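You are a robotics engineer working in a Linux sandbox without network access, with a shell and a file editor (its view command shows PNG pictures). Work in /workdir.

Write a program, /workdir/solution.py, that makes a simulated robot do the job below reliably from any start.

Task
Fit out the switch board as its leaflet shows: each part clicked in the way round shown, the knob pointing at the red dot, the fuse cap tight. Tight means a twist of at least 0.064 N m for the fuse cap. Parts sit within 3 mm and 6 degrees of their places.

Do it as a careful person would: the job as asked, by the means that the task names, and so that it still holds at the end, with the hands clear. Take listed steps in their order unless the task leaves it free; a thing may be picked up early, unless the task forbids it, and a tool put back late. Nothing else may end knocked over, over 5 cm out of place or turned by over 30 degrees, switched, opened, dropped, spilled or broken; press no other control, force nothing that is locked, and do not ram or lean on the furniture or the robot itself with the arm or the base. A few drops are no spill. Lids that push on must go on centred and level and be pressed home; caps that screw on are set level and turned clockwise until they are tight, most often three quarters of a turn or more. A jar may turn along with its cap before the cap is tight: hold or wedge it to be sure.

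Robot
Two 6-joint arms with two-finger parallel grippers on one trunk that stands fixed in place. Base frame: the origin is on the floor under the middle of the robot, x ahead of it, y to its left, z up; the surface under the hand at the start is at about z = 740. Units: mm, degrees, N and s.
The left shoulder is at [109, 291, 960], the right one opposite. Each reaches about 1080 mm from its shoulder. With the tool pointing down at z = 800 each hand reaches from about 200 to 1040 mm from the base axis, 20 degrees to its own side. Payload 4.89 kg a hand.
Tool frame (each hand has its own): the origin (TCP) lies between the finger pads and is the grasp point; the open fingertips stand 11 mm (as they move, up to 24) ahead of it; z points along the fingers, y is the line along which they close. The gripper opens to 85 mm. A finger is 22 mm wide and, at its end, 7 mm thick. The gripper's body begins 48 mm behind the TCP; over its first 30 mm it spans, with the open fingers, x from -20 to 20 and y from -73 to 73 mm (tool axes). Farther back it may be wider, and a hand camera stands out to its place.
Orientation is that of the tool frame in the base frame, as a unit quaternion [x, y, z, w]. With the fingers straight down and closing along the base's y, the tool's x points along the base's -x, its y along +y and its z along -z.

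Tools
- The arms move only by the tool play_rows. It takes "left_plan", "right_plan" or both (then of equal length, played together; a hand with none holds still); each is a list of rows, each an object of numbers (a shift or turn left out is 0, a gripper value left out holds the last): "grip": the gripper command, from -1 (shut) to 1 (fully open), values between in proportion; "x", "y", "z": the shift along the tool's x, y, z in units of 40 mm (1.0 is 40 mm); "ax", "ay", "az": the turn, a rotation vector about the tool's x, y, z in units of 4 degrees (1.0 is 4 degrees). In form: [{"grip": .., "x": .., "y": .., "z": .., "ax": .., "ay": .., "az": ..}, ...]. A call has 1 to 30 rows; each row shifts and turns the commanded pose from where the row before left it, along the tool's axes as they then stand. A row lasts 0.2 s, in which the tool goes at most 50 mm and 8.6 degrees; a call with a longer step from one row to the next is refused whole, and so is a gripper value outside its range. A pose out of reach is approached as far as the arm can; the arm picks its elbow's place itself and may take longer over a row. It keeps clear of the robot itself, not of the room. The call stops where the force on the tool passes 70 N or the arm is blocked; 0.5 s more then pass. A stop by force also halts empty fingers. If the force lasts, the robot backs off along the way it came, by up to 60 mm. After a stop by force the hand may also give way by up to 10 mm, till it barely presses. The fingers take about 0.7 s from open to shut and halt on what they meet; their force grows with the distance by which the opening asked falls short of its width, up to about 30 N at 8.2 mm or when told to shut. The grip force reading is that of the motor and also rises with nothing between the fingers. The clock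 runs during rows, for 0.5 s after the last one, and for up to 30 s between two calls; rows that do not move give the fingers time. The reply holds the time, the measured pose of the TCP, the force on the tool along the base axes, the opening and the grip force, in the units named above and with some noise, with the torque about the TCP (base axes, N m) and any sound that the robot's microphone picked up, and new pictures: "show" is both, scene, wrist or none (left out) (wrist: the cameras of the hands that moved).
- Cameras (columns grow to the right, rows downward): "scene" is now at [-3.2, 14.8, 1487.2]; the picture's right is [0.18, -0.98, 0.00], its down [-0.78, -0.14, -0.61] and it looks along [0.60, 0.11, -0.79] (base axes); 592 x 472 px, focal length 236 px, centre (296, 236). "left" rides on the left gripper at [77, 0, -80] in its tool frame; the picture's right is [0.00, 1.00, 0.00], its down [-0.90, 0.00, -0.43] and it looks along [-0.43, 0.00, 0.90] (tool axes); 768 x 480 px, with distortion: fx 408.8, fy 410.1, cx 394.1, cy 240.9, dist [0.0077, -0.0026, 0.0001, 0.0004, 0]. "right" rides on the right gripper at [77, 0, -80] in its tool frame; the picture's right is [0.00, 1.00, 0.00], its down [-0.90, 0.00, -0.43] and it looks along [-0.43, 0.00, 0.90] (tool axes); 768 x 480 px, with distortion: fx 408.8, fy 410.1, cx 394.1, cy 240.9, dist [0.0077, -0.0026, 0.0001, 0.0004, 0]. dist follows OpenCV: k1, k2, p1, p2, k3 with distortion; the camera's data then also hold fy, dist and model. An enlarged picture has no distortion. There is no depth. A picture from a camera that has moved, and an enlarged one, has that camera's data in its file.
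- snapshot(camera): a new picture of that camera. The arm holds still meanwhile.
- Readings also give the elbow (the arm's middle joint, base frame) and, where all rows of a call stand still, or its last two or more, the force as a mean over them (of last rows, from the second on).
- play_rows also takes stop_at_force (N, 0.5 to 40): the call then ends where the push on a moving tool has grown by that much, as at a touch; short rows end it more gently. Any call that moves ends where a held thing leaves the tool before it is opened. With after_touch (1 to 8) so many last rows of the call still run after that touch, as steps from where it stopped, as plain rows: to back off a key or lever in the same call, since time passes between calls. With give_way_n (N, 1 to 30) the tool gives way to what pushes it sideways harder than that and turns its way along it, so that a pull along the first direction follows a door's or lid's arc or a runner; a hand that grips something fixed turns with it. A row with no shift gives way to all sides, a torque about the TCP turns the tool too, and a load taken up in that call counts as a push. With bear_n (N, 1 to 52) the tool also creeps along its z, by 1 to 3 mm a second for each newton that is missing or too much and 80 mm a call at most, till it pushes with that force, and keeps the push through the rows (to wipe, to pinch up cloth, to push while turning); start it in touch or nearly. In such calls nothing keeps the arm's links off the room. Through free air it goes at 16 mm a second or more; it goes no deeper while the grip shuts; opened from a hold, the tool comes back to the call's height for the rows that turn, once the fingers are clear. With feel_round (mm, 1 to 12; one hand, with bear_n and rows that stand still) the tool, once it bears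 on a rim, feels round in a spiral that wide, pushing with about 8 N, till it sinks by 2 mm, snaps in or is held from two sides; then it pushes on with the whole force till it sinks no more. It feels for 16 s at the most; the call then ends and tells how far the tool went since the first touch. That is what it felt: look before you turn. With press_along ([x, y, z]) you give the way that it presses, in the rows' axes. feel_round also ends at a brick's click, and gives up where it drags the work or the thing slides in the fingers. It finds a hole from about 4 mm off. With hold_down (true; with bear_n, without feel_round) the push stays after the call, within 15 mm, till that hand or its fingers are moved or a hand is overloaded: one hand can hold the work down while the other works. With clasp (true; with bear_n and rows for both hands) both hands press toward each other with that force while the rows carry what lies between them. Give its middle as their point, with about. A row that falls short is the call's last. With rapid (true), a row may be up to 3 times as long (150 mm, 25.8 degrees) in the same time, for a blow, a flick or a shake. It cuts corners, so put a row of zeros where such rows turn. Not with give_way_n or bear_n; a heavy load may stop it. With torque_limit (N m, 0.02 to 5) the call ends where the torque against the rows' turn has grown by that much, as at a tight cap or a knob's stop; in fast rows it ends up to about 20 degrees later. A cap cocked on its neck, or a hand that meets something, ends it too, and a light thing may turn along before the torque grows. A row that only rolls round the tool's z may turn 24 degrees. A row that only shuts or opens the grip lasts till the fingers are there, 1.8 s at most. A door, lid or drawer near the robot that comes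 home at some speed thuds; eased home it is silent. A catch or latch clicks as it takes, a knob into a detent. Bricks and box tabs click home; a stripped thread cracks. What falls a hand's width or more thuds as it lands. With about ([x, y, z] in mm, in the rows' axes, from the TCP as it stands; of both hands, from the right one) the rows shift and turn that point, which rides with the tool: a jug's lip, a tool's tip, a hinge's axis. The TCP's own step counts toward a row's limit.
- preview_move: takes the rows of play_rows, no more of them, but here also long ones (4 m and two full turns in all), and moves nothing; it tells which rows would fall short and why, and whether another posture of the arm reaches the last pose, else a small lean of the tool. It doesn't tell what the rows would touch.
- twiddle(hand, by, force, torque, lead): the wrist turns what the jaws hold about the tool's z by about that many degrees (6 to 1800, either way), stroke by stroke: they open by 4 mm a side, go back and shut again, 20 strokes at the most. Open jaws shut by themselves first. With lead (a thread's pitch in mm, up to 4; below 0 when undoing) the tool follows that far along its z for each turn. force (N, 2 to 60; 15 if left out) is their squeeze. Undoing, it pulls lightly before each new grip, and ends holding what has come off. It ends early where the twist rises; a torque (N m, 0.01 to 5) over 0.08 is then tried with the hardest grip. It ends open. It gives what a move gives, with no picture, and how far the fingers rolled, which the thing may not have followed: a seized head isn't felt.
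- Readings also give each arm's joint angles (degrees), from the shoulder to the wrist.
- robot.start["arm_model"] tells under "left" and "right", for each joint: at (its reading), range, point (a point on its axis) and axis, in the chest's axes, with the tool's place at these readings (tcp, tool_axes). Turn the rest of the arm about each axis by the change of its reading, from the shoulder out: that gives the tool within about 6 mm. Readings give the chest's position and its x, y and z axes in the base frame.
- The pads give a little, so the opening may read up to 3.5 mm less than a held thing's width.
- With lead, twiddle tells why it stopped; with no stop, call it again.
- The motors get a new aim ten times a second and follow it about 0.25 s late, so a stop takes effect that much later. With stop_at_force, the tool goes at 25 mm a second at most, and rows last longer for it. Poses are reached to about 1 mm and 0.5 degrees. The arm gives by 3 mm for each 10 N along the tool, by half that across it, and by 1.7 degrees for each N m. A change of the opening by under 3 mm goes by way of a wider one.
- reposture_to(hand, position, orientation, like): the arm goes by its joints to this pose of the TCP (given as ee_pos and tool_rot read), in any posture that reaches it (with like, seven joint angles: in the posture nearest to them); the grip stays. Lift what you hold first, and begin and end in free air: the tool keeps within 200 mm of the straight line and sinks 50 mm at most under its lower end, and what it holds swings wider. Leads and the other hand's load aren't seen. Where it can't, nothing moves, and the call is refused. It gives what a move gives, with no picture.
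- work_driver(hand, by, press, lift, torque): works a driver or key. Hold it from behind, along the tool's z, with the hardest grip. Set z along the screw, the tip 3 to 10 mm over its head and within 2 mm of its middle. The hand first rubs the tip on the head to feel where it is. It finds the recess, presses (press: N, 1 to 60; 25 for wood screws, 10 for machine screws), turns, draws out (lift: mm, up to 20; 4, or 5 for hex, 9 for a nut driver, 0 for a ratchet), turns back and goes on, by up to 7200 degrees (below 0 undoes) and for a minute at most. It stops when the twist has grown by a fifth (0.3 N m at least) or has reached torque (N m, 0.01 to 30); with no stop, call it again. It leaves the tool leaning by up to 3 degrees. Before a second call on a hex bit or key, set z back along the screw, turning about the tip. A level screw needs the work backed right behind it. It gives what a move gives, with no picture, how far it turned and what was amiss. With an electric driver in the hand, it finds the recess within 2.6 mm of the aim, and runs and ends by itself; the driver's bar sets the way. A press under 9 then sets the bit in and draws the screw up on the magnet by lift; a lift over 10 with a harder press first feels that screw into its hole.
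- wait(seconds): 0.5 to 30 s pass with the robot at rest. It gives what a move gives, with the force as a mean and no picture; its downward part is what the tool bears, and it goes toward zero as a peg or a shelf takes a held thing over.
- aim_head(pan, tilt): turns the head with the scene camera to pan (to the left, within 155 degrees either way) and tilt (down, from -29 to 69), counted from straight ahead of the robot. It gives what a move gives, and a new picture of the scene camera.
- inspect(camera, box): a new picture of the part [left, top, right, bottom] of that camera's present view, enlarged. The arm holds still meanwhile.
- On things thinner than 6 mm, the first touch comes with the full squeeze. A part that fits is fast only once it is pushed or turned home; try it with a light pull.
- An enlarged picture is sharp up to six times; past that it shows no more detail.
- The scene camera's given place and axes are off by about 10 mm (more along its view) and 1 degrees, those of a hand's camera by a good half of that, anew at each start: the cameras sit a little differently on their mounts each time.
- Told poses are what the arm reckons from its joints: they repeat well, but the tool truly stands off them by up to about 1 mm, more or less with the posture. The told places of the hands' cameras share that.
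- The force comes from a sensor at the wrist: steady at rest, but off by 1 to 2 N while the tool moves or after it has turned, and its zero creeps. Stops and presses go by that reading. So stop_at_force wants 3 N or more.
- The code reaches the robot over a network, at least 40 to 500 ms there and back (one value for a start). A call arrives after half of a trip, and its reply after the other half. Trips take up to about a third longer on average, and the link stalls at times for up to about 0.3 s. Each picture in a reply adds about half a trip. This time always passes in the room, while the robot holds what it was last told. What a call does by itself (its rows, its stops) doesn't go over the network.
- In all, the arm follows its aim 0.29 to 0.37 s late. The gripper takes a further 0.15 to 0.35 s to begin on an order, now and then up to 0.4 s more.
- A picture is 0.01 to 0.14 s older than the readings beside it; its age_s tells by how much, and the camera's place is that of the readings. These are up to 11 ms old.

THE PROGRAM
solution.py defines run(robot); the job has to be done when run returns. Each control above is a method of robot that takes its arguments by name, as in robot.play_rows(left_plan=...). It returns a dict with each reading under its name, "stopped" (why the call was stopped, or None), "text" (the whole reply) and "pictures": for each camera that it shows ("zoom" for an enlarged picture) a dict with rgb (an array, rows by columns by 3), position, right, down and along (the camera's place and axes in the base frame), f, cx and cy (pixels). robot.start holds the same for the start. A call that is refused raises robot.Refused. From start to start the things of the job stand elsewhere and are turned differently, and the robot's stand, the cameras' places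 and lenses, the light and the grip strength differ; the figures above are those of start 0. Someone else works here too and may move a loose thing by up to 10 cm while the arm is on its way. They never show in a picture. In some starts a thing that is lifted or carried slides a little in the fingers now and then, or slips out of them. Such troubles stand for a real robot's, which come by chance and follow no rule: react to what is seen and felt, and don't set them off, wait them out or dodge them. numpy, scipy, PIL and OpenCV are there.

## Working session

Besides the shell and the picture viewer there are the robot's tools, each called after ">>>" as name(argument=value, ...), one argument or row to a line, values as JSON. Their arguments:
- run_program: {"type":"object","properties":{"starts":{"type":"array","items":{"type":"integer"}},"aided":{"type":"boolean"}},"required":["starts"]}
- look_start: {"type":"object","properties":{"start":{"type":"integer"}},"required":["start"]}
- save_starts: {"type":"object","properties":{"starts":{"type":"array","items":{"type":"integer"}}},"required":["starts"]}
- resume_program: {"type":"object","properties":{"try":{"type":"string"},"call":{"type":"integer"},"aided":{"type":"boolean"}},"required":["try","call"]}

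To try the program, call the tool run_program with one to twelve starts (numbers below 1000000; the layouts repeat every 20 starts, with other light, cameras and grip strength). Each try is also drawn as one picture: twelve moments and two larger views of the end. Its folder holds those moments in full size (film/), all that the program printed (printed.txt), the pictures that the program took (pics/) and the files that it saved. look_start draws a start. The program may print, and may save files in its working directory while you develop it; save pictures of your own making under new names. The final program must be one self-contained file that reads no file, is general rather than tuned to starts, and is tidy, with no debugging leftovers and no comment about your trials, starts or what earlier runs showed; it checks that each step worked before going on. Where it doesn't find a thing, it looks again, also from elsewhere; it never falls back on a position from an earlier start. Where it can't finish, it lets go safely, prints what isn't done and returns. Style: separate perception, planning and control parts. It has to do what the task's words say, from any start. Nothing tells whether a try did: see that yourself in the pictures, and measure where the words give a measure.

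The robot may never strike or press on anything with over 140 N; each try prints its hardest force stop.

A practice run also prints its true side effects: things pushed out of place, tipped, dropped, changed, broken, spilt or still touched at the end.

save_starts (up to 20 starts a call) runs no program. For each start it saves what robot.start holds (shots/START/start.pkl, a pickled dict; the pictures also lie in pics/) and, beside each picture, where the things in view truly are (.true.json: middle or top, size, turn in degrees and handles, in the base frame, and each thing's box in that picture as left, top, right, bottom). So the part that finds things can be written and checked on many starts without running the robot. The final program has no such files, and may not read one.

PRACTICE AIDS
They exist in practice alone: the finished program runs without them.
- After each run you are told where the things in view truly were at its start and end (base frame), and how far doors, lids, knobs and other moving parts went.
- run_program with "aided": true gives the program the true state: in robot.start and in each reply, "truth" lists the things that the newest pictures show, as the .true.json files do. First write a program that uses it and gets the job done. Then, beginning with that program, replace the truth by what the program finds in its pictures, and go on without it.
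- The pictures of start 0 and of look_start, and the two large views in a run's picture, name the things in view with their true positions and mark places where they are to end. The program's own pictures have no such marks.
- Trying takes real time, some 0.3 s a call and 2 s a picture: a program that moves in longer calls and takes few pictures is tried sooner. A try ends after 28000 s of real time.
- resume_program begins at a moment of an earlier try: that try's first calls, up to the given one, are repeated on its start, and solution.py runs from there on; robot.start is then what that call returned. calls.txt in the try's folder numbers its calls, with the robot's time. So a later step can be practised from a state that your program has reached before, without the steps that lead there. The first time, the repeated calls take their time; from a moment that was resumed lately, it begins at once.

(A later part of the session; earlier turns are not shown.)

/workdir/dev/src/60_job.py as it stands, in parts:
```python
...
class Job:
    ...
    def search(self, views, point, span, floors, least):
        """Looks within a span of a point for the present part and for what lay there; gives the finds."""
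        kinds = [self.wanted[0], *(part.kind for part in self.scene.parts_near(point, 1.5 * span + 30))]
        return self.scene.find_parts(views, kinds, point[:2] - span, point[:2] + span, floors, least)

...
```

```bash
cd /workdir && cat dev/src/30_perception.py | sed -n 1,420p
```

```text
# =============================================================================
# Perception
# =============================================================================


class Camera:
    """What is learnt of a hand and its camera."""

    def __init__(self):
        self.level = np.eye(4)      # from the poses that the arm tells to those over the table
        self.mount = np.eye(4)      # the camera's error on its mount
        self.balance = np.ones(3)   # against its colour cast


class View:
    """An undistorted picture of a hand camera."""

    def __init__(self, picture, camera, tool, opening):
        self.camera, self.told_tool, self.fingers = camera, tool, finger_solids(opening)
        self.told = shift(*picture["position"])
        axes = np.array([picture["right"], picture["down"], picture["along"]]).T
        self.told[:3, :3] = Rotation.from_matrix(axes).as_matrix()
        self.focal = picture["f"]
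        self.centre = np.array([picture["cx"], picture["cy"]]) - 0.5
        self.image = cv2.GaussianBlur(np.asarray(picture["rgb"], np.float32), (0, 0), 0.7)
        self.size = np.array(self.image.shape[1::-1])
        grain = np.median(np.linalg.norm(self.image[::4, 2:] - self.image[::4, :-2], axis=2)) / 2
        self.faint = max(2.0, 2.5 * grain)      # the slope of an edge that is just made out
        self.covers = []                        # things that may hide others
        self._edgels = None

    @property
    def pose(self):
        return self.camera.level @ self.told @ self.camera.mount

    @property
    def tool(self):
        return self.camera.level @ self.told_tool

    @property
    def eye(self):
        return self.pose[:3, 3]

    def project(self, points):
        pose = self.pose
        local = (points - pose[:3, 3]) @ pose[:3, :3]
        return self.centre + self.focal * local[..., :2] / np.maximum(local[..., 2:], 1.0)

    def on_level(self, pixels, height):
        """The points at a given height that lie behind some pixels."""
        rays = np.c_[(pixels - self.centre) / self.focal, np.ones(len(pixels))] @ self.pose[:3, :3].T
        return self.eye + rays * (height - self.eye[2]) / np.minimum(rays[:, 2:], -1e-3)

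    def scale(self, point):
        """Pixels to the mm at a point."""
        return self.focal / np.linalg.norm(point - self.eye)

    def sees(self, points, but=None):
        """Which points are in the picture and not hidden, other than by the shape `but`."""
        pixels = self.project(points)
        seen = ((pixels > 3) & (pixels < self.size - 4)).all(1)
        index, back = np.flatnonzero(seen), inverse(self.tool)
        local, eye = carry(back, points[index]), carry(back, self.eye)
        hidden = [solid.hides(local, eye) for solid in self.fingers]
        hidden += [thing.hides(points[index], self.eye) for thing in self.covers
                   if thing.kind.shape is not but]
        seen[index] = ~np.any(hidden, axis=0)
        return seen

    def colours(self, points):
        return sample(self.image, self.project(points)) * self.camera.balance

    @property
    def edgels(self):
        """The picture's edge pixels: places, tangents and strengths from 0 to 1."""
        if self._edgels is None:
            dx, dy = (cv2.Sobel(self.image, cv2.CV_32F, *order) for order in ((1, 0), (0, 1)))
            v, u = np.nonzero(cv2.Canny(np.int16(4 * dx), np.int16(4 * dy), 14 * self.faint,
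                                        28 * self.faint, L2gradient=True))
            dx, dy = dx[v, u] / 8, dy[v, u] / 8
            angle = 0.5 * np.arctan2(2 * (dx * dy).sum(1), (dx * dx - dy * dy).sum(1))
            slope = np.sqrt((dx * dx + dy * dy).sum(1))
            self._edgels = (np.c_[u, v].astype(float), np.c_[-np.sin(angle), np.cos(angle)],
                            slope / (slope + self.faint))
        return self._edgels


def sample(image, pixels):
    """The image's values at pixels of any array shape."""
    flat = np.float32(pixels).reshape(-1, 2)
    padded = np.zeros((len(flat) // 512 + 1, 512, 2), np.float32)
    padded.reshape(-1, 2)[:len(flat)] = flat
    values = cv2.remap(image, padded, None, cv2.INTER_LINEAR).reshape(-1, image.shape[2])
    return values[:len(flat)].reshape(*pixels.shape[:-1], image.shape[2])


def doubled(tangents):
    """Directions with their angles doubled, so that opposite ones are equal."""
    x, y = np.moveaxis(unit(tangents), -1, 0)
    return np.stack([x * x - y * y, 2 * x * y], axis=-1)


def splat(cells, tangents, weights, size):
    """A two-channel image of oriented strokes."""
    index = np.round(cells).astype(int)
    inside = ((index >= 0) & (index < size)).all(1)
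    flat = index[inside, 1] * size[0] + index[inside, 0]
    values = (doubled(tangents) * weights[:, None])[inside]
    channels = [np.bincount(flat, values[:, c], size[0] * size[1]) for c in (0, 1)]
    return np.float32(np.stack(channels, -1)).reshape(size[1], size[0], 2)


def ridges(strokes, width):
    """Strokes blurred to ridges whose crests are 1 at the most."""
    blurred = cv2.GaussianBlur(strokes, (0, 0), width) * np.float32(width * np.sqrt(2 * np.pi))
    return blurred / np.maximum(cv2.magnitude(blurred[..., 0], blurred[..., 1]), 1)[..., None]


def visible_outline(shape, pose, view):
    """Points, tangents and lengths of the edges that a view should show of a shape."""
    index = shape.outline(carry(inverse(pose), view.eye))
    index = index[view.sees(carry(pose, shape.points[index]), but=shape)]
    return carry(pose, shape.points[index]), shape.tangents[index] @ pose[:3, :3].T, shape.lengths[index]


def match_edges(view, points, tangents, reach):
    """The picture's edges within `reach` mm of the points: pixels, normals and strengths."""
    pixels = view.project(points)
    along = unit(view.project(points + 0.1 * tangents) - pixels)
    normals = along[:, ::-1] * [-1, 1]
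    half = max(1.5, reach * view.scale(points.mean(0)))
    offsets = np.arange(-np.ceil(half) - 1, np.ceil(half) + 1.1, 0.5)
    lines = pixels[:, None] + offsets[:, None] * normals[:, None]
    profile = sum(sample(view.image, lines + side * along[:, None]) for side in (-1.2, 0, 1.2)) / 3
    slope = np.linalg.norm(profile[:, 2:] - profile[:, :-2], axis=2)
    before, here, after = slope[:, :-2], slope[:, 1:-1], slope[:, 2:]
    strength = np.where((here >= before) & (here > after), here ** 2 / (here ** 2 + view.faint ** 2), 0)
    merit = strength * here ** 0.3 * np.exp(-0.8 * (offsets[2:-2] / half) ** 2)
    peaks = (np.arange(len(points)), merit.argmax(1))
    bend = np.minimum(before - 2 * here + after, -1e-6)
    found = offsets[2:-2][peaks[1]] + 0.25 * np.clip(((before - after) / bend)[peaks], -1, 1)
    return pixels + found[:, None] * normals, normals, strength[peaks]


def fit(shape, pose, views, freedom, reaches, axes=None):
    """Draws a shape's pose onto the edges in the views.

    `freedom` tells how far it may be off along and about the three axes of
    `axes`, by default those of the base through the shape's middle.
    """
    axes = shift(*carry(pose, shape.middle)) if axes is None else axes
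    local, step = inverse(axes) @ pose, np.zeros(6)
    stiffness = np.diag(1 / np.square(freedom))
    for reach in reaches:
        rows, gaps, weights, blurs = [], [], [], []
        for view in views:
            points, tangents, lengths = visible_outline(shape, pose, view)
            if len(points) < 8:
                continue
            pixels, normals, strengths = match_edges(view, points, tangents, reach)
            across = unit(np.cross(tangents, points - view.eye))
            base = view.project(points)
            gain = ((view.project(points + across) - base) * normals).sum(1)
            gaps.append(((pixels - base) * normals).sum(1) / np.where(np.abs(gain) < 0.05, 1, gain))
            across = across @ axes[:3, :3]
            levers = carry(inverse(axes), points) - step[:3]
            rows.append(np.c_[across, np.radians(np.cross(levers, across))])
            blur = max(0.12, 0.4 / view.scale(points.mean(0)))
            weights.append(strengths * lengths / 10 / blur ** 2)
            blurs.append(np.full(len(points), max(blur, reach / 4)))
        if not rows:
            break
        rows, gaps, weights, blurs = map(np.concatenate, (rows, gaps, weights, blurs))
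        change = np.zeros(6)
        for slack in (3, 1.5, 1, 1):
            weighted = rows.T * weights / (1 + ((gaps - rows @ change) / (slack * blurs)) ** 2)
            change = np.linalg.solve(weighted @ rows + stiffness, weighted @ gaps - stiffness @ step)
        step += change
        pose = axes @ motion(step) @ local
    return pose


def scan(shape, pose, views, steps, tolerance, axes=None):
    """The pose, of those that lie `steps` off the given one, that has most edges under it."""
    axes = shift(*carry(pose, shape.middle)) if axes is None else axes
    moves = np.tile(np.eye(4), (len(steps), 1, 1))
    moves[:, :3, :3] = Rotation.from_rotvec(steps[:, 3:], degrees=True).as_matrix()
    moves[:, :3, 3] = steps[:, :3]
    moves = axes @ moves @ inverse(axes)
    merit = -1e-6 * np.abs(steps).sum(1)
    for view in views:
        points, tangents, lengths = visible_outline(shape, pose, view)
        if len(points) < 8:
            continue
        every = slice(None, None, len(points) // 100 + 1)
        edges = ridges(splat(*view.edgels, view.size), max(1.0, tolerance * view.scale(points.mean(0))))
        for batch in np.array_split(np.arange(len(steps)), len(steps) // 2000 + 1):
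            turns = moves[batch, :3, :3].transpose(0, 2, 1)
            moved = points[every] @ turns + moves[batch, None, :3, 3]
            pixels = view.project(moved)
            directions = doubled(view.project(moved + tangents[every] @ turns) - pixels)
            merit[batch] += (sample(edges, pixels) * directions).sum(2) @ lengths[every] * every.step
    return moves[merit.argmax()] @ pose


def lattice(**spans):
    """All steps (x, y, z, rx, ry, rz) within the spans, each given as (limit, stride)."""
    ranges = [spans.get(name, (0, 1)) for name in ("x", "y", "z", "rx", "ry", "rz")]
    grids = [np.arange(-(limit // stride), limit // stride + 1) * stride for limit, stride in ranges]
    return np.stack(np.meshgrid(*grids), -1).reshape(-1, 6).astype(float)


def support(shape, pose, views, slack=0.5):
    """The share of a shape's expected edges that the views bear out."""
    found, expected = 0.0, 10.0
    for view in views:
        points, tangents, lengths = visible_outline(shape, pose, view)
        if len(points) >= 8:
            pixels, _, strengths = match_edges(view, points, tangents, slack)
            gaps = np.linalg.norm(pixels - view.project(points), axis=1)
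            width = max(1.0, slack * view.scale(points.mean(0)))
            found += (lengths * strengths / (1 + (gaps / width) ** 4)).sum()
            expected += lengths.sum()
    return found / expected


def clutter(shape, pose, views):
    """The length of the clear edges seen on a shape where it has none, for each mm of its own."""
    stray, own = 0.0, 10.0
    for view in views:
        spots = view.project(carry(pose, shape.spots[visible_spots(shape, pose, view)]))
        if len(spots) < 8:
            continue
        sight = carry(inverse(pose), view.eye) - shape.points
        facing = np.maximum((sight * shape.left).sum(1), (sight * shape.right).sum(1)) > 0
        points, steps = shape.points[facing], shape.tangents[facing] * shape.lengths[facing, None] / 3
        edges = view.project(carry(pose, np.vstack([points - steps, points, points + steps])))
        pixels, _, strengths = view.edgels
        pixels = pixels[(strengths > 0.75) & ((pixels > edges.min(0)) & (pixels < edges.max(0))).all(1)]
        scale = view.scale(carry(pose, shape.middle))
        to_edge, to_spot = (cKDTree(known).query(pixels)[0] / scale for known in (edges, spots))
        stray += ((to_edge > max(1, 2 / scale)) & (to_spot < 2.2)).sum() / scale
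        own += visible_outline(shape, pose, view)[2].sum()
    return stray / own


def tint(colours):
    """Lightness and two chroma values, scaled so that 1 is a clear difference."""
    level = colours.mean(-1)
    return np.stack([np.log(level + 20) / 0.4,
                     (colours[..., 0] - colours[..., 1]) / (level + 40) / 0.25,
                     (colours[..., 1] - colours[..., 2]) / (level + 40) / 0.3], -1)


def visible_spots(shape, pose, view):
    index = shape.surface(carry(inverse(pose), view.eye))
    return index[view.sees(carry(pose, shape.spots[index]), but=shape)]


def rarity(labels):
    """Weights, 1 in all, that let small patches count beside large ones."""
    _, group, counts = np.unique(labels, return_inverse=True, return_counts=True)
    weights = np.maximum(counts[group], 6) ** -0.6
    return weights / weights.sum()


def discord(shape, pose, views):
    """How badly the views' colours disagree with a shape, from 0 to 1, allowing for glare."""
    costs = []
    for view in views:
        index = visible_spots(shape, pose, view)
        if len(index) < 8:
            continue
        upward = np.clip(shape.spot_normals[index] @ pose[2, :3], 0, 1)
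        colours = shape.spot_colours[index]
        weights = rarity(colours @ [1, 2, 4] + 0.5 * (upward > 0.7))
        glares = np.array([0, 0.12, 0.25, 0.4])
        lit = colours * (0.62 + 0.38 * upward[:, None])
        expected = lit + (255 - lit) * (glares[:, None] * (upward > 0.7))[..., None]
        gaps = tint(view.colours(carry(pose, shape.spots[index]))) - tint(expected)
        gaps[..., 0] -= np.clip(np.median(gaps[..., 0], axis=1, keepdims=True), -1.3, 0.6)
        squares = (gaps ** 2).sum(-1)
        costs.append(((squares / (1 + squares)) @ weights + 0.1 * glares).min())
    return np.mean(costs) if costs else 1.0


PLAIN = 0.5     # the likeness of a top that has no pattern, or is not seen


def likeness(shape, pose, views):
    """How well the pattern on a shape's top correlates with the views."""
    values = []
    for view in views:
        index = visible_spots(shape, pose, view)
        index = index[shape.spot_normals[index, 2] > 0.9]
        colours = shape.spot_colours[index]
        if len(index) >= 8 and np.ptp(colours, axis=0).any():
            weights = rarity(colours @ [1, 2, 4])
            expected, seen = (tints - weights @ tints for tints in (
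                tint(0.8 * colours + 30), tint(view.colours(carry(pose, shape.spots[index])))))
            values.append(weights @ (expected * seen).sum(1) / np.sqrt(
                weights @ (expected ** 2).sum(1) * (weights @ (seen ** 2).sum(1) + 0.03)))
    return np.mean(values) if values else PLAIN


def best(things):
    return max(filter(None, things), key=lambda thing: thing.score, default=None)


def judged(kind, pose, views, slack=0.5):
    """A thing with its score: near 1 where the views show just that, near 0 where they do not."""
    shape = kind.shape
    score = support(shape, pose, views, slack) - 0.8 * discord(shape, pose, views)
    score += 0.6 * (likeness(shape, pose, views) - PLAIN)
    return Thing(kind, pose, score - (0.7 * clutter(shape, pose, views) if kind in FAMILY else 0))


def best_views(views, point, count=3, but=None):
    """The views that show the surroundings of a point best."""
    probes = point + np.array([[0, 0, 0], [15, 0, 0], [-15, 0, 0], [0, 15, 0], [0, -15, 0]])
    merits = [view.sees(probes, but).mean() ** 3 * view.scale(point) * unit(view.eye - point)[2]
              for view in views]
    return [views[i] for i in np.argsort(merits)[::-1][:count] if merits[i] > 0.15 * max(merits)]


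class Plan:
    """A part of the table as several views show it from above, level by level."""

    def __init__(self, views, low, high, cell):
        self.views, self.low, self.cell = views, np.array(low[:2], float), cell
        self.size = ((np.array(high[:2]) - self.low) / cell).astype(int) + 1
        self._levels = {}

    def points(self, height, stride=1):
        v, u = np.mgrid[:self.size[1]:stride, :self.size[0]:stride]
        return np.dstack([self.low + np.dstack([u, v]) * self.cell, np.full(u.shape, float(height))])

    def coverage(self, view, height):
        points = self.points(height, 4)
        seen = np.float32(view.sees(points.reshape(-1, 3))).reshape(points.shape[:2])
        return cv2.resize(seen, tuple(self.size))

    def edges(self, height):
        """The views' mean edges on a level; those that truly lie there coincide."""
        height = 3 * round(height / 3)
        if height not in self._levels:
            total, count = 0.0, 0.0
            for view in self.views:
                pixels, tangents, strengths = view.edgels
                start = view.on_level(pixels, height)[:, :2]
                strokes = (view.on_level(pixels + tangents, height)[:, :2] - start) / self.cell
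                drawn = splat((start - self.low) / self.cell, strokes,
                              strengths * np.linalg.norm(strokes, axis=1), self.size)
                seen = self.coverage(view, height)[..., None]
                total, count = total + ridges(drawn, 0.8) * seen, count + seen
            self._levels[height] = np.float32(total / np.maximum(count, 1))
        return self._levels[height]

    def places(self, shape, rest, floor, period, least):
        """Where the top of a shape, lying as `rest`, may be: (merit, pose), best first."""
        index = shape.outline(carry(inverse(rest), [0, 0, 2000]))
        points, tangents = carry(rest, shape.points[index]), shape.tangents[index] @ rest[:3, :3].T
        top = np.abs(points[:, 2] - np.percentile(points[:, 2], 60, method="nearest")) < 7
        points, tangents, lengths = points[top], tangents[top], shape.lengths[index][top]
        half = int(np.linalg.norm(points[:, :2], axis=1).max() / self.cell) + 1
        edges = self.edges(floor + np.median(points[:, 2]))
        padded = np.pad(edges, ((half, half), (half, half), (0, 0)))
        merit, yaws = np.zeros(self.size[::-1], np.float32), np.zeros(self.size[::-1])
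        for yaw in np.linspace(0, period, int(np.radians(period) * half / 2) + 1, endpoint=False):
            turn = frame(yaw=yaw)
            pattern = splat(carry(turn, points)[:, :2] / self.cell + half, carry(turn, tangents)[:, :2],
                            lengths / lengths.sum(), (2 * half + 1,) * 2)
            response = cv2.matchTemplate(padded, pattern, cv2.TM_CCORR)
            yaws[response > merit] = yaw
            merit = np.maximum(merit, response)
        spread = points[:, :2] / np.ptp(points[:, :2], axis=0)
        sides = np.round(bearing(spread.T) / 90).astype(int) % 4

        def all_round(pose):
            found = sample(edges, (carry(pose, points)[:, :2] - self.low) / self.cell)
            agreement = (found * doubled(tangents @ pose[:2, :3].T)).sum(1)
            shares = np.bincount(sides, agreement, 4) / np.maximum(np.bincount(sides, minlength=4), 1)
            return (shares.mean() + shares.min()) / 2

        peaks = np.argwhere((merit == ndimage.maximum_filter(merit, 5)) & (merit > least))
        peaks = sorted(map(tuple, peaks), key=lambda peak: -merit[peak])[:800]
        poses = [frame((*(self.low + np.array([u, v]) * self.cell), floor), yaws[v, u]) for v, u in peaks]
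        places = sorted(((all_round(pose), pose @ rest) for pose in poses), key=lambda place: -place[0])
        return [place for place in places if place[0] > least]


FLAT = (20, 20, 0.02, 0.01, 0.01, 20)       # freedoms of a thing that lies flat on a known floor
PROPPED = (20, 20, 6, 5, 5, 20)             # of one that lies nearly so
ASKEW = (20, 20, 20, 30, 30, 30)            # and of one that has fallen anyhow
LIKELY, PLAUSIBLE, SURE = 0.3, 0.42, 0.55   # scores of things
LOW_FLOOR = TABLE + TRAY_FLOOR / 2          # stands for the table and the trays alike
BOARD_FLOORS = tuple(TABLE + height for height in (BASE_HEIGHT, PANEL_HEIGHT, PANEL_HEIGHT + 10))


def leant(shape, pose, views):
    """A level pose, tipped about its top whichever way brings the most edges under it."""
    top = np.r_[carry(pose, shape.middle)[:2], carry(pose, shape.corners)[:, 2].max()]
    coarse = max(1, shape.radius / 60)
    steps, reaches = coarse * lattice(x=(8, 2), y=(8, 2), z=(12, 3)), coarse * np.array([4, 4, 3, 2, 1.5, 1])
    starts = [motion(np.r_[0, 0, 0, angle * axis], top) @ pose
              for axis in pose[:3, :3].T if abs(axis[2]) < 0.7 for angle in (25, -25)]
    poses = [fit(shape, scan(shape, start, views, steps, 1.5 * coarse), views, ASKEW, reaches)
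             for start in (pose, *starts)]
    return max(poses, key=lambda pose: support(shape, pose, views, coarse / 2))


def find_large(kind, plan, floor, freedom=FLAT, others=()):
    """The likeliest place, apart from others, of the board, the plate or a tray; or None."""
    def fitted(pose, reaches):
        return judged(kind, fit(shape, pose, views_of(pose), freedom, reaches), views_of(pose), 2)

    def views_of(pose):
        return best_views(plan.views, carry(pose, shape.middle), 4, but=shape) or plan.views

    shape = kind.shape
```

```bash
cd /workdir && cat dev/src/30_perception.py | sed -n 421,800p
```

```text
    places = [pose for _, pose in plan.places(shape, resting(shape), floor, 180, 0.05)
              if all(np.linalg.norm(pose[:3, 3] - other.middle) > 150 for other in others)][:5]
    if freedom is ASKEW:
        places = [leant(shape, pose, views_of(pose)) for pose in places]
    rough = best(fitted(pose @ frame(yaw=turn), (9, 6, 4, 2.5, 1.5))
                 for pose in places for turn in ((0,) if 180 in kind.turns else (0, 180)))
    if not rough:
        return None
    slid = scan(shape, rough.pose, views_of(rough.pose), lattice(x=(36, 2), y=(36, 2)), 1.5)
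    return best([rough, fitted(slid, (4, 2.5, 1.5))])


def find_leaflet(views):
    """The leaflet, which faces the robot from the back of the table."""
    def fitted(pose):
        pose = fit(shape, pose, views, FLAT, (8, 5, 3))
        return Thing(LEAFLET, pose, support(shape, pose, views, 2))

    shape, steps = LEAFLET.shape, lattice(x=(70, 7), y=(140, 7), rz=(8, 2))
    rough = best(fitted(scan(shape, frame((x, 0, TABLE), -90), views, steps, 5)) for x in (870, 1000, 1130))
    return best(fitted(rough.pose @ shift(x=count * PICTURE_PITCH)) for count in range(-3, 4))


def track(thing, views, freedom=FLAT):
    """A large thing drawn onto the views from near its place, scored by its edges."""
    shape = thing.kind.shape
    scanned = scan(shape, thing.pose, views[:1], lattice(x=(12, 1.5), y=(12, 1.5), rz=(3, 1.5)), 1.5)
    poses = [fit(shape, thing.pose, views, freedom, (1, 0.6, 0.5)),
             fit(shape, scanned, views, freedom, (2, 1, 0.6, 0.5))]
    return best(Thing(thing.kind, pose, support(shape, pose, views), checked=True) for pose in poses)


def confirm_board(board, views):
    """The board as the views show it, or None if it has been moved, even by whole slots."""
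    seen = track(board, views)
    rival = max(support(board.kind.shape, seen.pose @ shift(x=slots * SLOT_PITCH), views)
                for slots in (-2, -1, 1, 2))
    if seen.score < rival or apart(seen.pose, board.pose)[0] > 6:
        return None
    return seen if judged(board.kind, seen.pose, views[:1]).score > LIKELY else None


def resting(shape, pitch=0.0, roll=0.0):
    """The pose of a shape that lies, so turned, on the floor z = 0 over the origin."""
    pose = frame(pitch=pitch, roll=roll) @ shift(*-shape.middle)
    return shift(z=-carry(pose, shape.corners)[:, 2].min()) @ pose


def floor_under(point, fixtures):
    """The height of the topmost fixture at a place."""
    heights = TABLE + np.arange(80)
    column = np.c_[np.tile(point[:2], (len(heights), 1)), heights - 0.5]
    return max([TABLE, *(z for thing in fixtures for z in heights[thing.distance(column) < 0])])


@dataclass(eq=False)
class Family:
    """Small parts of one outline, and the ways they lie as (pitch, roll, period of yaw)."""
    outline: Shape
    kinds: tuple
    turns: tuple
    ways: tuple


FAMILIES = [
    Family(module("", 2).shape, WIDE, (0, 90, 180, 270), ((0, 0, 90), (85, 0, 360), (180, 0, 90))),
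    Family(BLANK.shape, NARROW, (0, 180), ((0, 0, 180), (86.4, 0, 360), (0, 83, 360), (180, 0, 180))),
    Family(CAP.shape, (CAP,), (0,), ((0, 0, 0), (90, 0, 360), (180, 0, 0))),
    Family(Shape(KNOB.shape.solids, KNOB.shape.marks[::2]), (KNOB,), tuple(range(0, 360, 10)),
           ((0, 0, 0), (180, 0, 0), (90, 0, 360))),
    Family(FUSE.shape, (FUSE,), (0,), ((90, 0, 180), (0, 0, 0))),
]
FAMILY = {kind: family for family in FAMILIES for kind in family.kinds}


def identify(family, pose, views, freedom=FLAT):
    """Which of a family lies about at a pose, and just how; None if there is no such outline."""
    turns = (16 if FUSE in family.kinds else 4, 4)
    pose = scan(family.outline, pose, views, lattice(x=(7, 1), y=(7, 1), rz=turns), 0.8)
    pose = fit(family.outline, pose, views, freedom, (1.5, 1))
    if support(family.outline, pose, views) < 0.35:
        return None
    options = [(kind, pose @ frame(yaw=turn)) for kind in family.kinds for turn in family.turns
               if turn == 0 or turn not in kind.turns]
    options.sort(key=lambda option: 0.3 * discord(option[0].shape, option[1], views)
                 - likeness(option[0].shape, option[1], views))
    return best(judged(kind, fit(kind.shape, pose, views, freedom, (1.5, 0.8, 0.5)), views)
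                for kind, pose in options[:3])


def alike(a, b):
    """Whether two things are of one kind and lie the same way round."""
    return a.kind is b.kind and any(apart(a.pose @ frame(yaw=turn), b.pose)[1] < 20 for turn in a.kind.turns)


def may_be(thing, kind):
    """Whether a small part is of a kind, or may prove to be once it is stood up."""
    return thing.kind is kind or (thing.tilt > 20 and FAMILY[thing.kind] is FAMILY[kind])


def recognise(part, view):
    """A part as one close view shows it, checked if that bears out what was known; None if it is gone."""
    if part.kind is PLATE:
        seen = track(part, [view], PROPPED)
        return seen if seen.score > SURE else None
    seen = identify(FAMILY[part.kind], part.pose, [view])
    if not seen or seen.score < (LIKELY / 2 if part.checked and part.tilt > 20 else LIKELY):
        return None
    if part.checked and not alike(seen, part):      # several close views outweigh one
        return Thing(part.kind, shift(*(seen.pose - part.pose)[:3, 3]) @ part.pose, part.score, True)
    seen.checked = part.checked or (alike(seen, part) and seen.score > PLAUSIBLE)
    return seen


def find_in_seat(step, board, views):
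    """A step's part if it stands in its seat, however high; or None."""
    family, half = FAMILY.get(step.kind), step.mouth / 2
    outline = family.outline if family else step.kind.shape
    pose = scan(outline, board.pose @ step.seat @ shift(z=half), views, lattice(z=(half + 1, 1)), 0.8)
    part = identify(family, pose, views, PROPPED) if family else track(Thing(step.kind, pose), views, PROPPED)
    off = part and np.linalg.norm((part.pose - pose)[:2, 3])
    return part if part and part.score > (PLAUSIBLE if family else SURE) and off < 3.5 else None


def find_in_hand(load, view):
    """A held thing, given and returned in the tool frame, as it may have slid between the pads."""
    shape, axes = load.kind.shape, view.tool @ shift(z=14)
    spin = 4 if load.kind is KNOB else 0.5
    pose = scan(shape, view.tool @ load.pose, [view], lattice(z=(12, 0.5)), 0.6)
    pose = fit(shape, pose, [view], (0.3, 0.3, 3, 0.5, 2, spin), (1.5, 0.8, 0.5), axes)
    return Thing(load.kind, inverse(view.tool) @ pose, support(shape, pose, [view]))


def overlap(a, b):
    return min(a.distance(b.middle), b.distance(a.middle)) < 3 or np.linalg.norm(a.middle - b.middle) < 14


def sunk_in(thing, fixtures):
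    """Whether a thing would lie within a fixture, as no real one can."""
    points = carry(thing.pose, thing.kind.shape.spots)
    return any(fixture.distance(points).min() < -3.5 for fixture in fixtures)


def distinct(things):
    """The things, best first, without those that overlap a better one."""
    kept = []
    for thing in sorted(things, key=lambda thing: -thing.score):
        if not any(overlap(thing, other) for other in kept):
            kept.append(thing)
    return kept


def candidates(plan, family, way, floor, fixtures, found):
    """Poses, likeliest first, where one more part may lie a given way on a floor; with their views."""
    pitch, roll, period = way
    for _, pose in plan.places(family.outline, resting(family.outline, pitch, roll), floor, period, 0.12):
        middle = carry(pose, family.outline.middle)
        rise = floor_under(middle, fixtures) - floor
        if abs(rise) <= 5 and not any(thing.score > SURE and thing.distance(middle) < 9 for thing in found):
            yield shift(z=rise) @ pose, best_views(plan.views, middle + 10 * UP)


def find_parts(plan, wanted, fixtures, floors, least):
    """Small parts on the table and the trays, and the first that is wanted on higher floors too.

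    Ever rarer ways to lie are tried while any are missing.
    """
    def missing(family):
        return (sum(kind in family.kinds for kind in wanted)
                - sum(thing.kind in family.kinds and thing.score > SURE for thing in found))

    found, first = [], FAMILY.get(wanted[0])
    for rank, family, floor in itertools.product(range(4), FAMILIES, floors):
        if missing(family) > 0 and rank < len(family.ways) and (floor <= LOW_FLOOR or family is first):
            places = candidates(plan, family, family.ways[rank], floor, fixtures, found)
            for pose, views in itertools.islice(places, 4 + 2 * missing(family)):
                thing = identify(family, pose, views)
                if thing and thing.score > least and not sunk_in(thing, fixtures):
                    found[:] = distinct([*found, thing])
    if first and not any(thing.score > SURE and may_be(thing, wanted[0]) for thing in found):
        return distinct(filter(None, [*found, find_askew(plan, first, fixtures, floors, found)]))
    return found


def find_askew(plan, family, fixtures, floors, found):
    """One more part, which leans on something or is stuck in a slot; or None."""
    things = [identify(family, leant(family.outline, pose, views), views, ASKEW)
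              for way, floor in itertools.product(family.ways, floors)
              for pose, views in itertools.islice(candidates(plan, family, way, floor, fixtures, found), 2)]
    part = best(thing for thing in things if thing and thing.middle[2] > TABLE
                and all(fixture.distance(thing.middle + 4 * UP) > 0 for fixture in fixtures))
    if part:
        part.score -= 0.15      # so free a fit flatters
    return part if part and part.score > SURE else None


def bare_places(plan):
    """The points of a coarse plan that have the table's hue all round."""
    points = plan.points(TABLE)
    flat = points.reshape(-1, 3)
    seen = np.array([view.sees(flat) for view in plan.views])
    hues = np.array([tint(view.colours(flat))[:, 1:] for view in plan.views])
    odd = np.linalg.norm(hues - np.median(hues[seen], axis=0), axis=2) > 0.45
    bare = (seen & ~odd).sum(0) > 2 * (seen & odd).sum(0)
    return points[ndimage.binary_erosion(bare.reshape(points.shape[:2]), np.ones((5, 5)))]


def find_panel(plan):
    """About where the bare panel stands, or None; it needs no calibrated camera."""
    kind, shape, found = board_after(0), board_after(0).shape, []
    for (_, pose), turn in itertools.product(plan.places(shape, resting(shape), TABLE, 180, 0.05)[:4], (0, 180)):
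        views = [max(plan.views, key=lambda view: view.sees(carry(pose, shape.points), but=shape).mean())]
        pose = scan(shape, pose @ frame(yaw=turn), views, lattice(x=(24, 3), y=(24, 3), rz=(4, 2)), 3)
        found.append(judged(kind, fit(shape, pose, views, (20, 20, 15, 2, 2, 20), (6, 4, 2.5, 1.5)), views, 2))
    panel = best(found)
    if panel and panel.score > SURE:
        return Thing(kind, frame((*panel.middle[:2], TABLE), bearing(panel.pose[:3, 0])))
    return None


def sight_panel(view, panel, span):
    """Points of the bare panel's top and their pixels, found within a span of its place; or None."""
    shape = panel.kind.shape
    if view.sees(carry(panel.pose, shape.points), but=shape).mean() < 0.5:
        return None
    steps = lattice(x=(span, 2), y=(span, 2), z=(span - 4, 5), rz=(span / 8, 1.5))
    pose = fit(shape, scan(shape, panel.pose, [view], steps, 2), [view], (9, 9, 9, 2, 2, 3), (3, 2, 1, 0.6, 0.6))
    points = visible_outline(shape, pose, view)[0]
    points = points[carry(inverse(pose), points)[:, 2] > PANEL_HEIGHT - 1][::4]
    if len(points) < 30 or support(shape, pose, [view]) < 0.65:
        return None
    return view, carry(inverse(pose), points), view.project(points)


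def solve_mount(camera, sightings, panel):
    """Sets a camera's mount so that its sightings agree; gives the panel and the misses in pixels."""
    def placed(x):
        return frame((*(panel.pose[:2, 3] + x[6:8]), TABLE), bearing(panel.pose[:3, 0]) + x[8])

    def misses(x):
        camera.mount = motion(x[:6])
        return [(view.project(carry(placed(x), points)) - pixels).ravel() / np.sqrt(len(points))
                for view, points, pixels in sightings]

    x = least_squares(lambda x: np.concatenate([*misses(x), x[:3] / 16, x[3:6] / 2]), np.zeros(9)).x
    return Thing(panel.kind, placed(x)), [np.linalg.norm(miss) for miss in misses(x)]


def calibrate(camera, views, panel, span):
    """Sets a camera's mount and colour balance from its views of the bare panel.

    Gives the panel, or None where the views do not agree.
    """
    sightings = list(filter(None, (sight_panel(view, panel, span) for view in views)))
    while len(sightings) >= 3:
        placed, misses = solve_mount(camera, sightings, panel)
        if max(misses) < 3:
            bar = carry(placed.pose, [(along, 0, PANEL_HEIGHT) for along in range(-60, 61, 10)])
            grey = np.median(np.vstack([sample(view.image, view.project(bar[view.sees(bar + UP)]))
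                                        for view, _, _ in sightings]), axis=0)
            camera.balance = grey.mean() / grey
            return best(judged(panel.kind, placed.pose @ frame(yaw=turn), views, 1) for turn in (0, 180))
        del sightings[np.argmax(misses)]
    camera.mount = np.eye(4)
    return None


class Scene:
    """What is believed to stand where."""

    def __init__(self):
        self.board = self.leaflet = None
        self.trays, self.parts, self.bare = [], [], []

    @property
    def area(self):
        """Two corners of the part of the table where things may lie."""
        x, y = self.leaflet.pose[:2, 3]
        return np.array([x - 660, y - 650]), np.array([x + 100, y + 650])

    @property
    def fixtures(self):
        plates = [part for part in self.parts if part.kind is PLATE]
        return [thing for thing in (self.board, self.leaflet, *self.trays, *plates) if thing]

    def obstacles(self, but=None, least=LIKELY):
        room = [Thing(TABLE_TOP, shift(z=TABLE))]
        if self.leaflet:
            room += [self.leaflet, Thing(WALL, shift(*self.leaflet.pose[:3, 3]))]
        parts = [part for part in self.parts if part is not but and (part.score > least or part.kind is PLATE)]
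        return [thing for thing in (*room, self.board, *self.trays, *parts) if thing]

    def parts_near(self, point, distance):
        """The small parts within a distance of a place, nearest first."""
        def way(part):
            return np.linalg.norm(part.middle[:2] - point[:2])

        return sorted((part for part in self.parts if part.kind is not PLATE and way(part) < distance), key=way)

    def confirm_board(self, views):
        """Whether the views show the board where it was."""
        for view in views:
            view.covers = []
        near = best_views(views, self.board.middle)
        board = confirm_board(self.board, near) if near else None
        self.board = board or self.board
        return bool(board)

    def find_board(self, views):
        """Looks for the board all over the table, unless it is where it was."""
        if views and not self.confirm_board(views):
            board = find_large(self.board.kind, Plan(views, *self.area, 4), TABLE)
            if board and board.score > PLAUSIBLE:
                self.board = board

    def find_plate(self, views, floors=(TABLE + 16,)):
        for view in views:
            view.covers = [self.leaflet]
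        plan = Plan(views, *self.area, 3)
        plate = best(find_large(PLATE, plan, floor, PROPPED, [self.board] if floor < TABLE + PANEL_HEIGHT else [])
                     for floor in floors)
        if not plate or plate.score < SURE:     # it may lean on the board
            plate = best([plate, find_large(PLATE, Plan(views, *self.area, 7), TABLE + 38, ASKEW)])
        if plate and plate.score > LIKELY:
            self.parts = [part for part in self.parts if part.kind is not PLATE] + [plate]

    def find_trays(self, views):
        for view in views:
            view.covers = [thing for thing in self.fixtures if thing not in self.trays]
        plan, plates = Plan(views, *self.area, 3), [part for part in self.parts if part.kind is PLATE]
        first = find_large(MODULE_TRAY, plan, TABLE, others=[self.board, *plates])
        second = first and find_large(PLATE_TRAY, plan, TABLE, others=[self.board, first])
        self.trays = [tray for tray in (first, second) if tray and tray.score > LIKELY]
        self.bare = bare_places(Plan(views, *self.area, 20))

    def find_parts(self, views, wanted, low, high, floors=(LOW_FLOOR,), least=LIKELY):
        """Replaces the small parts between two corners by those that the views show; gives these."""
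        low, high = np.maximum(low, self.area[0]), np.minimum(high, self.area[1])
        for view in views:
            view.covers = self.fixtures
        sought = [kind for kind in wanted if kind is not FUSE or kind is wanted[0]]
        found = find_parts(Plan(views, low - 30, high + 30, 1.5), sought, self.fixtures, floors, least)
        if FUSE in wanted and not any(thing.kind is FUSE for thing in found):
            found += [Thing(FUSE, tray.pose @ FUSE_STAND, SURE) for tray in self.trays if tray.kind is PLATE_TRAY]

        def within(thing):
            return thing.kind is not PLATE and (low <= thing.middle[:2]).all() and (thing.middle[:2] <= high).all()

        found = list(filter(within, found))
        self.parts = found + [part for part in self.parts if not within(part) and (
            part.kind is PLATE or not any(overlap(part, thing) for thing in found))]
        return found
```

```bash
cd /workdir && for r in 034_start48 034_start8; do n=$(grep -n 'fit_part ( regulator knob' runs/$r/log.txt | head -1 | cut -d: -f1); tail -n +$n runs/$r/log.txt | grep -v 'track\|confirm_board\| plan ' | cut -c1-250; echo; done
```

```text
 315  621.5 >> fit_part ( regulator knob)
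 317  625.6 recognise #49 (<regulator knob [ 492.3 -134.2  740. ] y-197.8 t0.0 s0.87> v65) -> <regulator knob [ 491.9 -134.   740. ] y-197.1 t0.0 s0.91> TRUE regulator knob d[-0.1 -0.   0.5] y163.0 t0 chkTrue 
 319  629.5 feel  (R [[ 491.9 -134.   765.7] y12.9 t0.0] 5) -> False at [ 0.3 -0.8 -0. ] [0.  0.  0.2] F[-0.1, 0.6, 0.2] 
 320  630.8 grasp  (R <regulator knob [ 0.1  0.  25.7] y-150.0 t180.0 s1.00> 26.90) -> None 26.9 
 324  636.9 find_in_hand #50 (<regulator knob [ 0.1  0.  25.7] y-150.0 t180.0 s1.00> v67) -> <regulator knob [ 0.  -0.2 26.2] y-149.8 t179.8 s0.87> slid [-0.1 -0.2  0.5] [ 0.  -0.2  0.2] TRUE regulator knob d[ 0.4  0.  -0.4] y-93.0 t0 
 324  636.9 aim  ( R regulator knob) -> [[765.5 -39.6 833.4] y117.4 t0.1]  
 327  642.2 feel  (R [[765.5 -39.6 830.4] y117.4 t0.1] 4 1.50) -> True at [0.2 0.2 9.6] [ 0.3 -0.3  0.1] F[-0.3, -0.2, 0.5] 
 328  647.9 wiggle  (R) -> None  
 328  647.9 lower  ( R regulator knob [[765.5 -39.6 833.4] y117.4 t0.1]) ->  1.6 
 333  655.2    ! play_rows ['heard: snap']
 333  655.2 feel  (R [[765.7 -39.6 840. ] y117.2 t0.0] 12.00) -> True at [0.2 0.5 6. ] [-0.4  0.1 -0.1] F[-0.2, 0.2, 1.4] 
 334  656.3 press  ( R regulator knob) -> 0.01  
 338  659.3 identify #53 ( [[765.8 -39.7 807.2] y-92.9 t180.0] (v69)) -> <regulator knob [765.7 -39.6 807.2] y-96.8 t0.0 s0.80> TRUE regulator knob d[ 0.7  0.4 -0.3] y-97.0 t0 
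 338  659.3 SETBACK the knob does not point at the red dot
 338  659.3 >> recover ( )
 344  673.6 find_in_seat #55 (regulator knob <mounting panel [732.9   6.8 739.9] y-92.7 t0.0 s0.62> (v70 v71 v72)) -> <regulator knob [766.1 -39.7 806.4] y-97.2 t1.8 s0.78> TRUE regulator knob d[ 0.8  0.3 -1.1] y-97.0 t0 
 344  673.6 >> fit_part ( regulator knob)
 348  681.9 feel  (R [[765.7 -39.9 839.9] y72.3 t0.0] 12.00) -> True at [-0.4  0.1  5.8] [ 0.3 -0.2 -0.1] F[0.5, 0.2, 0.3] 
 349  683.0 press  ( R regulator knob) -> -0.22  
 353  685.8 identify #57 ( [[765.8 -39.7 807.1] y-92.7 t180.0] (v74)) -> <regulator knob [765.7 -39.8 807.1] y-96.6 t0.0 s0.71> TRUE regulator knob d[ 0.7  0.2 -0.4] y-97.0 t0 
 353  685.8 SETBACK the knob does not point at the red dot
 353  685.8 >> recover ( )
 359  699.3 find_in_seat #59 (regulator knob <mounting panel [732.8   7.  739.8] y-92.8 t0.0 s0.65> (v75 v76 v77)) -> <regulator knob [765.8 -39.5 806.7] y-96.5 t1.6 s0.83> TRUE regulator knob d[ 0.6  0.4 -0.8] y-97.0 t0 
 359  699.3 >> fit_part ( regulator knob)
 361  702.9 recognise #60 (<regulator knob [765.8 -39.5 806.7] y-96.5 t1.6 s1.00> v78) -> <regulator knob [765.9 -39.2 806.7] y-97.1 t1.6 s0.79> TRUE regulator knob d[ 0.7  0.7 -0.8] y-97.0 t0 chkTrue 
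 363  706.9 feel  (R [[765.3 -39.5 832.4] y67.9 t1.6] 5) -> False at [-0.1  0.3 -0.8] [-0.2 -0.1 -0. ] F[0.2, -0.2, 0.5] 
 364  708.4 grasp  (R <regulator knob [ 0.2  0.  24.9] y-195.0 t180.0 s1.00> 26.90) -> None 26.4 
 365  709.9    ! play_rows ['heard: pop']
 368  711.4 find_in_hand #61 (<regulator knob [ 0.2  0.  24.9] y-195.0 t180.0 s1.00> v80) -> <regulator knob [ 0.5 -0.2 24.8] y-194.9 t178.9 s0.92> slid [ 0.1 -0.2 -0.1] [-0.3  1.1  0.1] TRUE regulator knob d[ 0.4 -0.  -0.5] y-92.0 t2 
 368  711.4 aim  ( R regulator knob) -> [[765.5 -39.4 831.9] y72.4 t1.2]  
 371  717.3    ! play_rows ['heard: snap']
 371  717.3 feel  (R [[765.5 -39.4 828.9] y72.4 t1.2] 4 1.50) -> True at [0.  0.1 3. ] [ 0.2 -0.2 -0.1] F[0.2, 0.7, -0.5] 
 371  717.3 lower  ( R regulator knob [[765.5 -39.4 831.9] y72.4 t1.2]) ->  0.0 
 376  725.0 feel  (R [[765.8 -39.6 839.9] y72.3 t0.0] 12.00) -> True at [0.1 0.4 5.8] [-0.3 -0.  -0.2] F[-0.3, -0.4, 0.9] 
 377  726.1 press  ( R regulator knob) -> -0.19  
 381  729.1 identify #64 ( [[765.8 -39.8 807.1] y-92.8 t180.0] (v82)) -> <regulator knob [765.7 -39.9 807.1] y-92.5 t0.0 s0.71> TRUE regulator knob d[ 0.7  0.1 -0.4] y-93.0 t0 
 381  729.1 check_pointer  ( R regulator knob) -> None  
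 383  737.1 END 14 13 1 cpu 70

 327  769.2 >> fit_part ( regulator knob)
 329  773.8 recognise #51 (<regulator knob [ 491.8 -133.8  740. ] y-197.3 t0.0 s0.83> v71) -> <regulator knob [ 491.4 -133.4  740. ] y-197.3 t0.0 s0.99> TRUE regulator knob d[-0.6  0.6  0.5] y163.0 t0 chkTrue 
 331  778.9 feel  (R [[ 491.4 -133.4  765.7] y-62.3 t0.0] 5) -> False at [0.5 0.5 0.6] [-0.1  0.1  0.4] F[0.1, 0.1, 0.0] 
 332  780.5 grasp  (R <regulator knob [-0.2  0.  26.3] y-225.0 t180.0 s1.00> 26.90) -> None 26.9 
 336  787.2 find_in_hand #52 (<regulator knob [-0.2  0.  26.3] y-225.0 t180.0 s1.00> v73) -> <regulator knob [-0.5  0.  25.9] y-224.5 t179.7 s0.85> slid [-0.2  0.  -0.4] [-0.  -0.3  0.5] TRUE regulator knob d[0.  0.4 0.2] y-93.0 t0 
 336  787.2 aim  ( R regulator knob) -> [[765.1 -39.9 833.1] y42.8 t0.3]  
 339  795.1    ! play_rows ['heard: snap']
 339  795.1 feel  (R [[765.1 -39.9 830.1] y42.8 t0.3] 4 1.50) -> True at [-0.2 -0.4  3.7] [ 0.2  0.2 -0.5] F[-1.0, -1.3, -0.9] 
 339  795.1 lower  ( R regulator knob [[765.1 -39.9 833.1] y42.8 t0.3]) ->  0.7 
 340  796.8    ! play_rows ['heard: pop']
 344  804.1    ! play_rows ['heard: snap']
 344  804.1 feel  (R [[765.3 -39.6 840. ] y42.3 t0.1] 12.00) -> True at [-0.1  0.   5.6] [0.  0.1 0.1] F[-0.4, -0.1, 1.4] 
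 345  805.6 press  ( R regulator knob) -> -0.41  
 349  809.3 identify #55 ( [[765.1 -39.8 807.2] y-92.7 t179.9] (v75)) -> <regulator knob [764.9 -39.9 807.2] y-92.6 t0.1 s0.75> TRUE regulator knob d[-0.1  0.1 -0.3] y-93.0 t0 
 349  809.3 check_pointer  ( R regulator knob) -> None  
 351  819.5 END 14 13 1 cpu 81
```

```bash
cd /workdir && cat > dev/knob.py <<'E'
import glob,re,sys
for f in sorted(sum((glob.glob(f'/workdir/runs/{r}_*/log.txt') for r in sys.argv[1:]),[])):
    L=open(f).read().split('fit_part ( regulator knob',1)
    if len(L)<2: continue
    o=[]
    for l in L[1].split('\n'):
        if m:=re.search(r'recognise.*-> <regulator knob .*? y(\S+) .*TRUE.* y(\S+)',l): o.append(f'see{(float(m[1])-float(m[2])+180)%360-180:.0f}')
        if m:=re.search(r'grasp.* y(\S+) .*None (\S+)',l): o.append(f'g{float(m[1])%360:.0f}/{m[2]}')
        if m:=re.search(r'find_in_hand.* s(\S+)> slid \[.*?\] \[.* (\S+) ?\] TRUE',l): o.append(f'hand{m[2]}/{m[1]}')
        if m:=re.search(r'lower.*-> +\S* *(\S+) *$',l): o.append(f'low{l.split()[-1]}')
        if 'wiggle' in l: o.append('W')
        if m:=re.search(r'heard: (\w+)',l): o.append(m[1])
        if m:=re.search(r'press .*-> (\S+)',l): o.append('P')
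        if m:=re.search(r'identify.*? y(\S+) t.*-> <regulator knob .*? y(\S+) ',l): o.append(f'OFF{(float(m[2])-float(m[1])+180)%360-180:.1f}')
    print(f.split('/')[-2],*o)
E
python3 dev/knob.py 029 030 033 034
```

```text
029_start44 see-0 g105/26.4 hand0.2/0.90 snap low-0.3 P OFF0.3
029_start48 see-0 g210/26.9 hand-0.3/0.87 W low2.1 snap P OFF-1.0
029_start51 see-0 g240/26.9 hand0.5/0.92 snap low-0.0 P OFF0.3
029_start54 see-0 g345/26.5 hand0.1/0.92 snap low0.1 P OFF0.1
029_start56 see0 g45/26.8 hand-0.2/0.92 snap low-0.3 P OFF-0.1
029_start57 see0 g345/26.4 hand0.6/0.87 W low1.7 snap P OFF-0.5
029_start59 see-0 g345/26.5 hand0.6/0.93 snap low-0.0 P OFF0.9
029_start60 see-0 g150/26.9 hand-0.3/0.92 low-1.6 snap P OFF4.6 P OFF4.3 see0 g210/26.9 pop hand0.3/0.93 W low2.4 snap P OFF0.1
029_start61 see-1 g330/26.9 hand0.1/0.92 snap low-0.1 P OFF0.9
029_start62 see0 g75/26.8 hand0.5/0.91 snap low0.9 snap P OFF0.1
029_start63 see0 g90/26.8 hand0.3/0.86 snap low-0.1 pop snap P OFF0.5
030_start65 see0 g330/26.7 hand-0.2/0.91 snap low0.1 P OFF0.4
033_start64 see-0 g120/26.7 hand-0.1/0.91 snap low-0.2 pop snap P OFF-0.2
033_start66 see0 g330/26.7 hand0.3/0.92 snap low-0.0 P OFF0.3
033_start67 see0 g345/26.5 hand-0.3/0.92 snap low-0.0 P OFF-0.2
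033_start69 see-0 g330/27.0 hand0.3/0.91 W low2.1 snap P OFF-0.1
033_start70 see-0 g240/26.8 hand0.1/0.88 snap low0.1 P OFF-0.4
033_start71 see-0 g225/26.7 hand-0.2/0.91 snap low-0.9 P OFF-0.7
033_start72 see-1 g0/26.8 hand0.8/0.87 snap low0.4 P OFF13.7 P OFF13.5 see-0 g150/26.8 pop hand0.2/0.91 W low2.6 snap P OFF0.5
033_start74 see-0 g345/26.3 hand0.1/0.91 W low2.4 snap P OFF-0.7
033_start79 see-1 g345/26.2 hand0.1/0.92 snap low0.1 P OFF0.4
034_start28 see0 g210/26.8 hand0./0.92 snap low-0.8 P OFF-0.2
034_start48 see-0 g210/26.9 hand0.2/0.87 W low1.6 snap P OFF-3.9 P OFF-3.9 see-0 g165/26.4 pop hand0.1/0.92 snap low0.0 P OFF0.3
034_start68 see-0 g195/26.4 hand-0.6/0.91 snap low-0.4 P OFF0.3
034_start8 see-0 g135/26.9 hand0.5/0.85 snap low0.7 pop snap P OFF0.1
```

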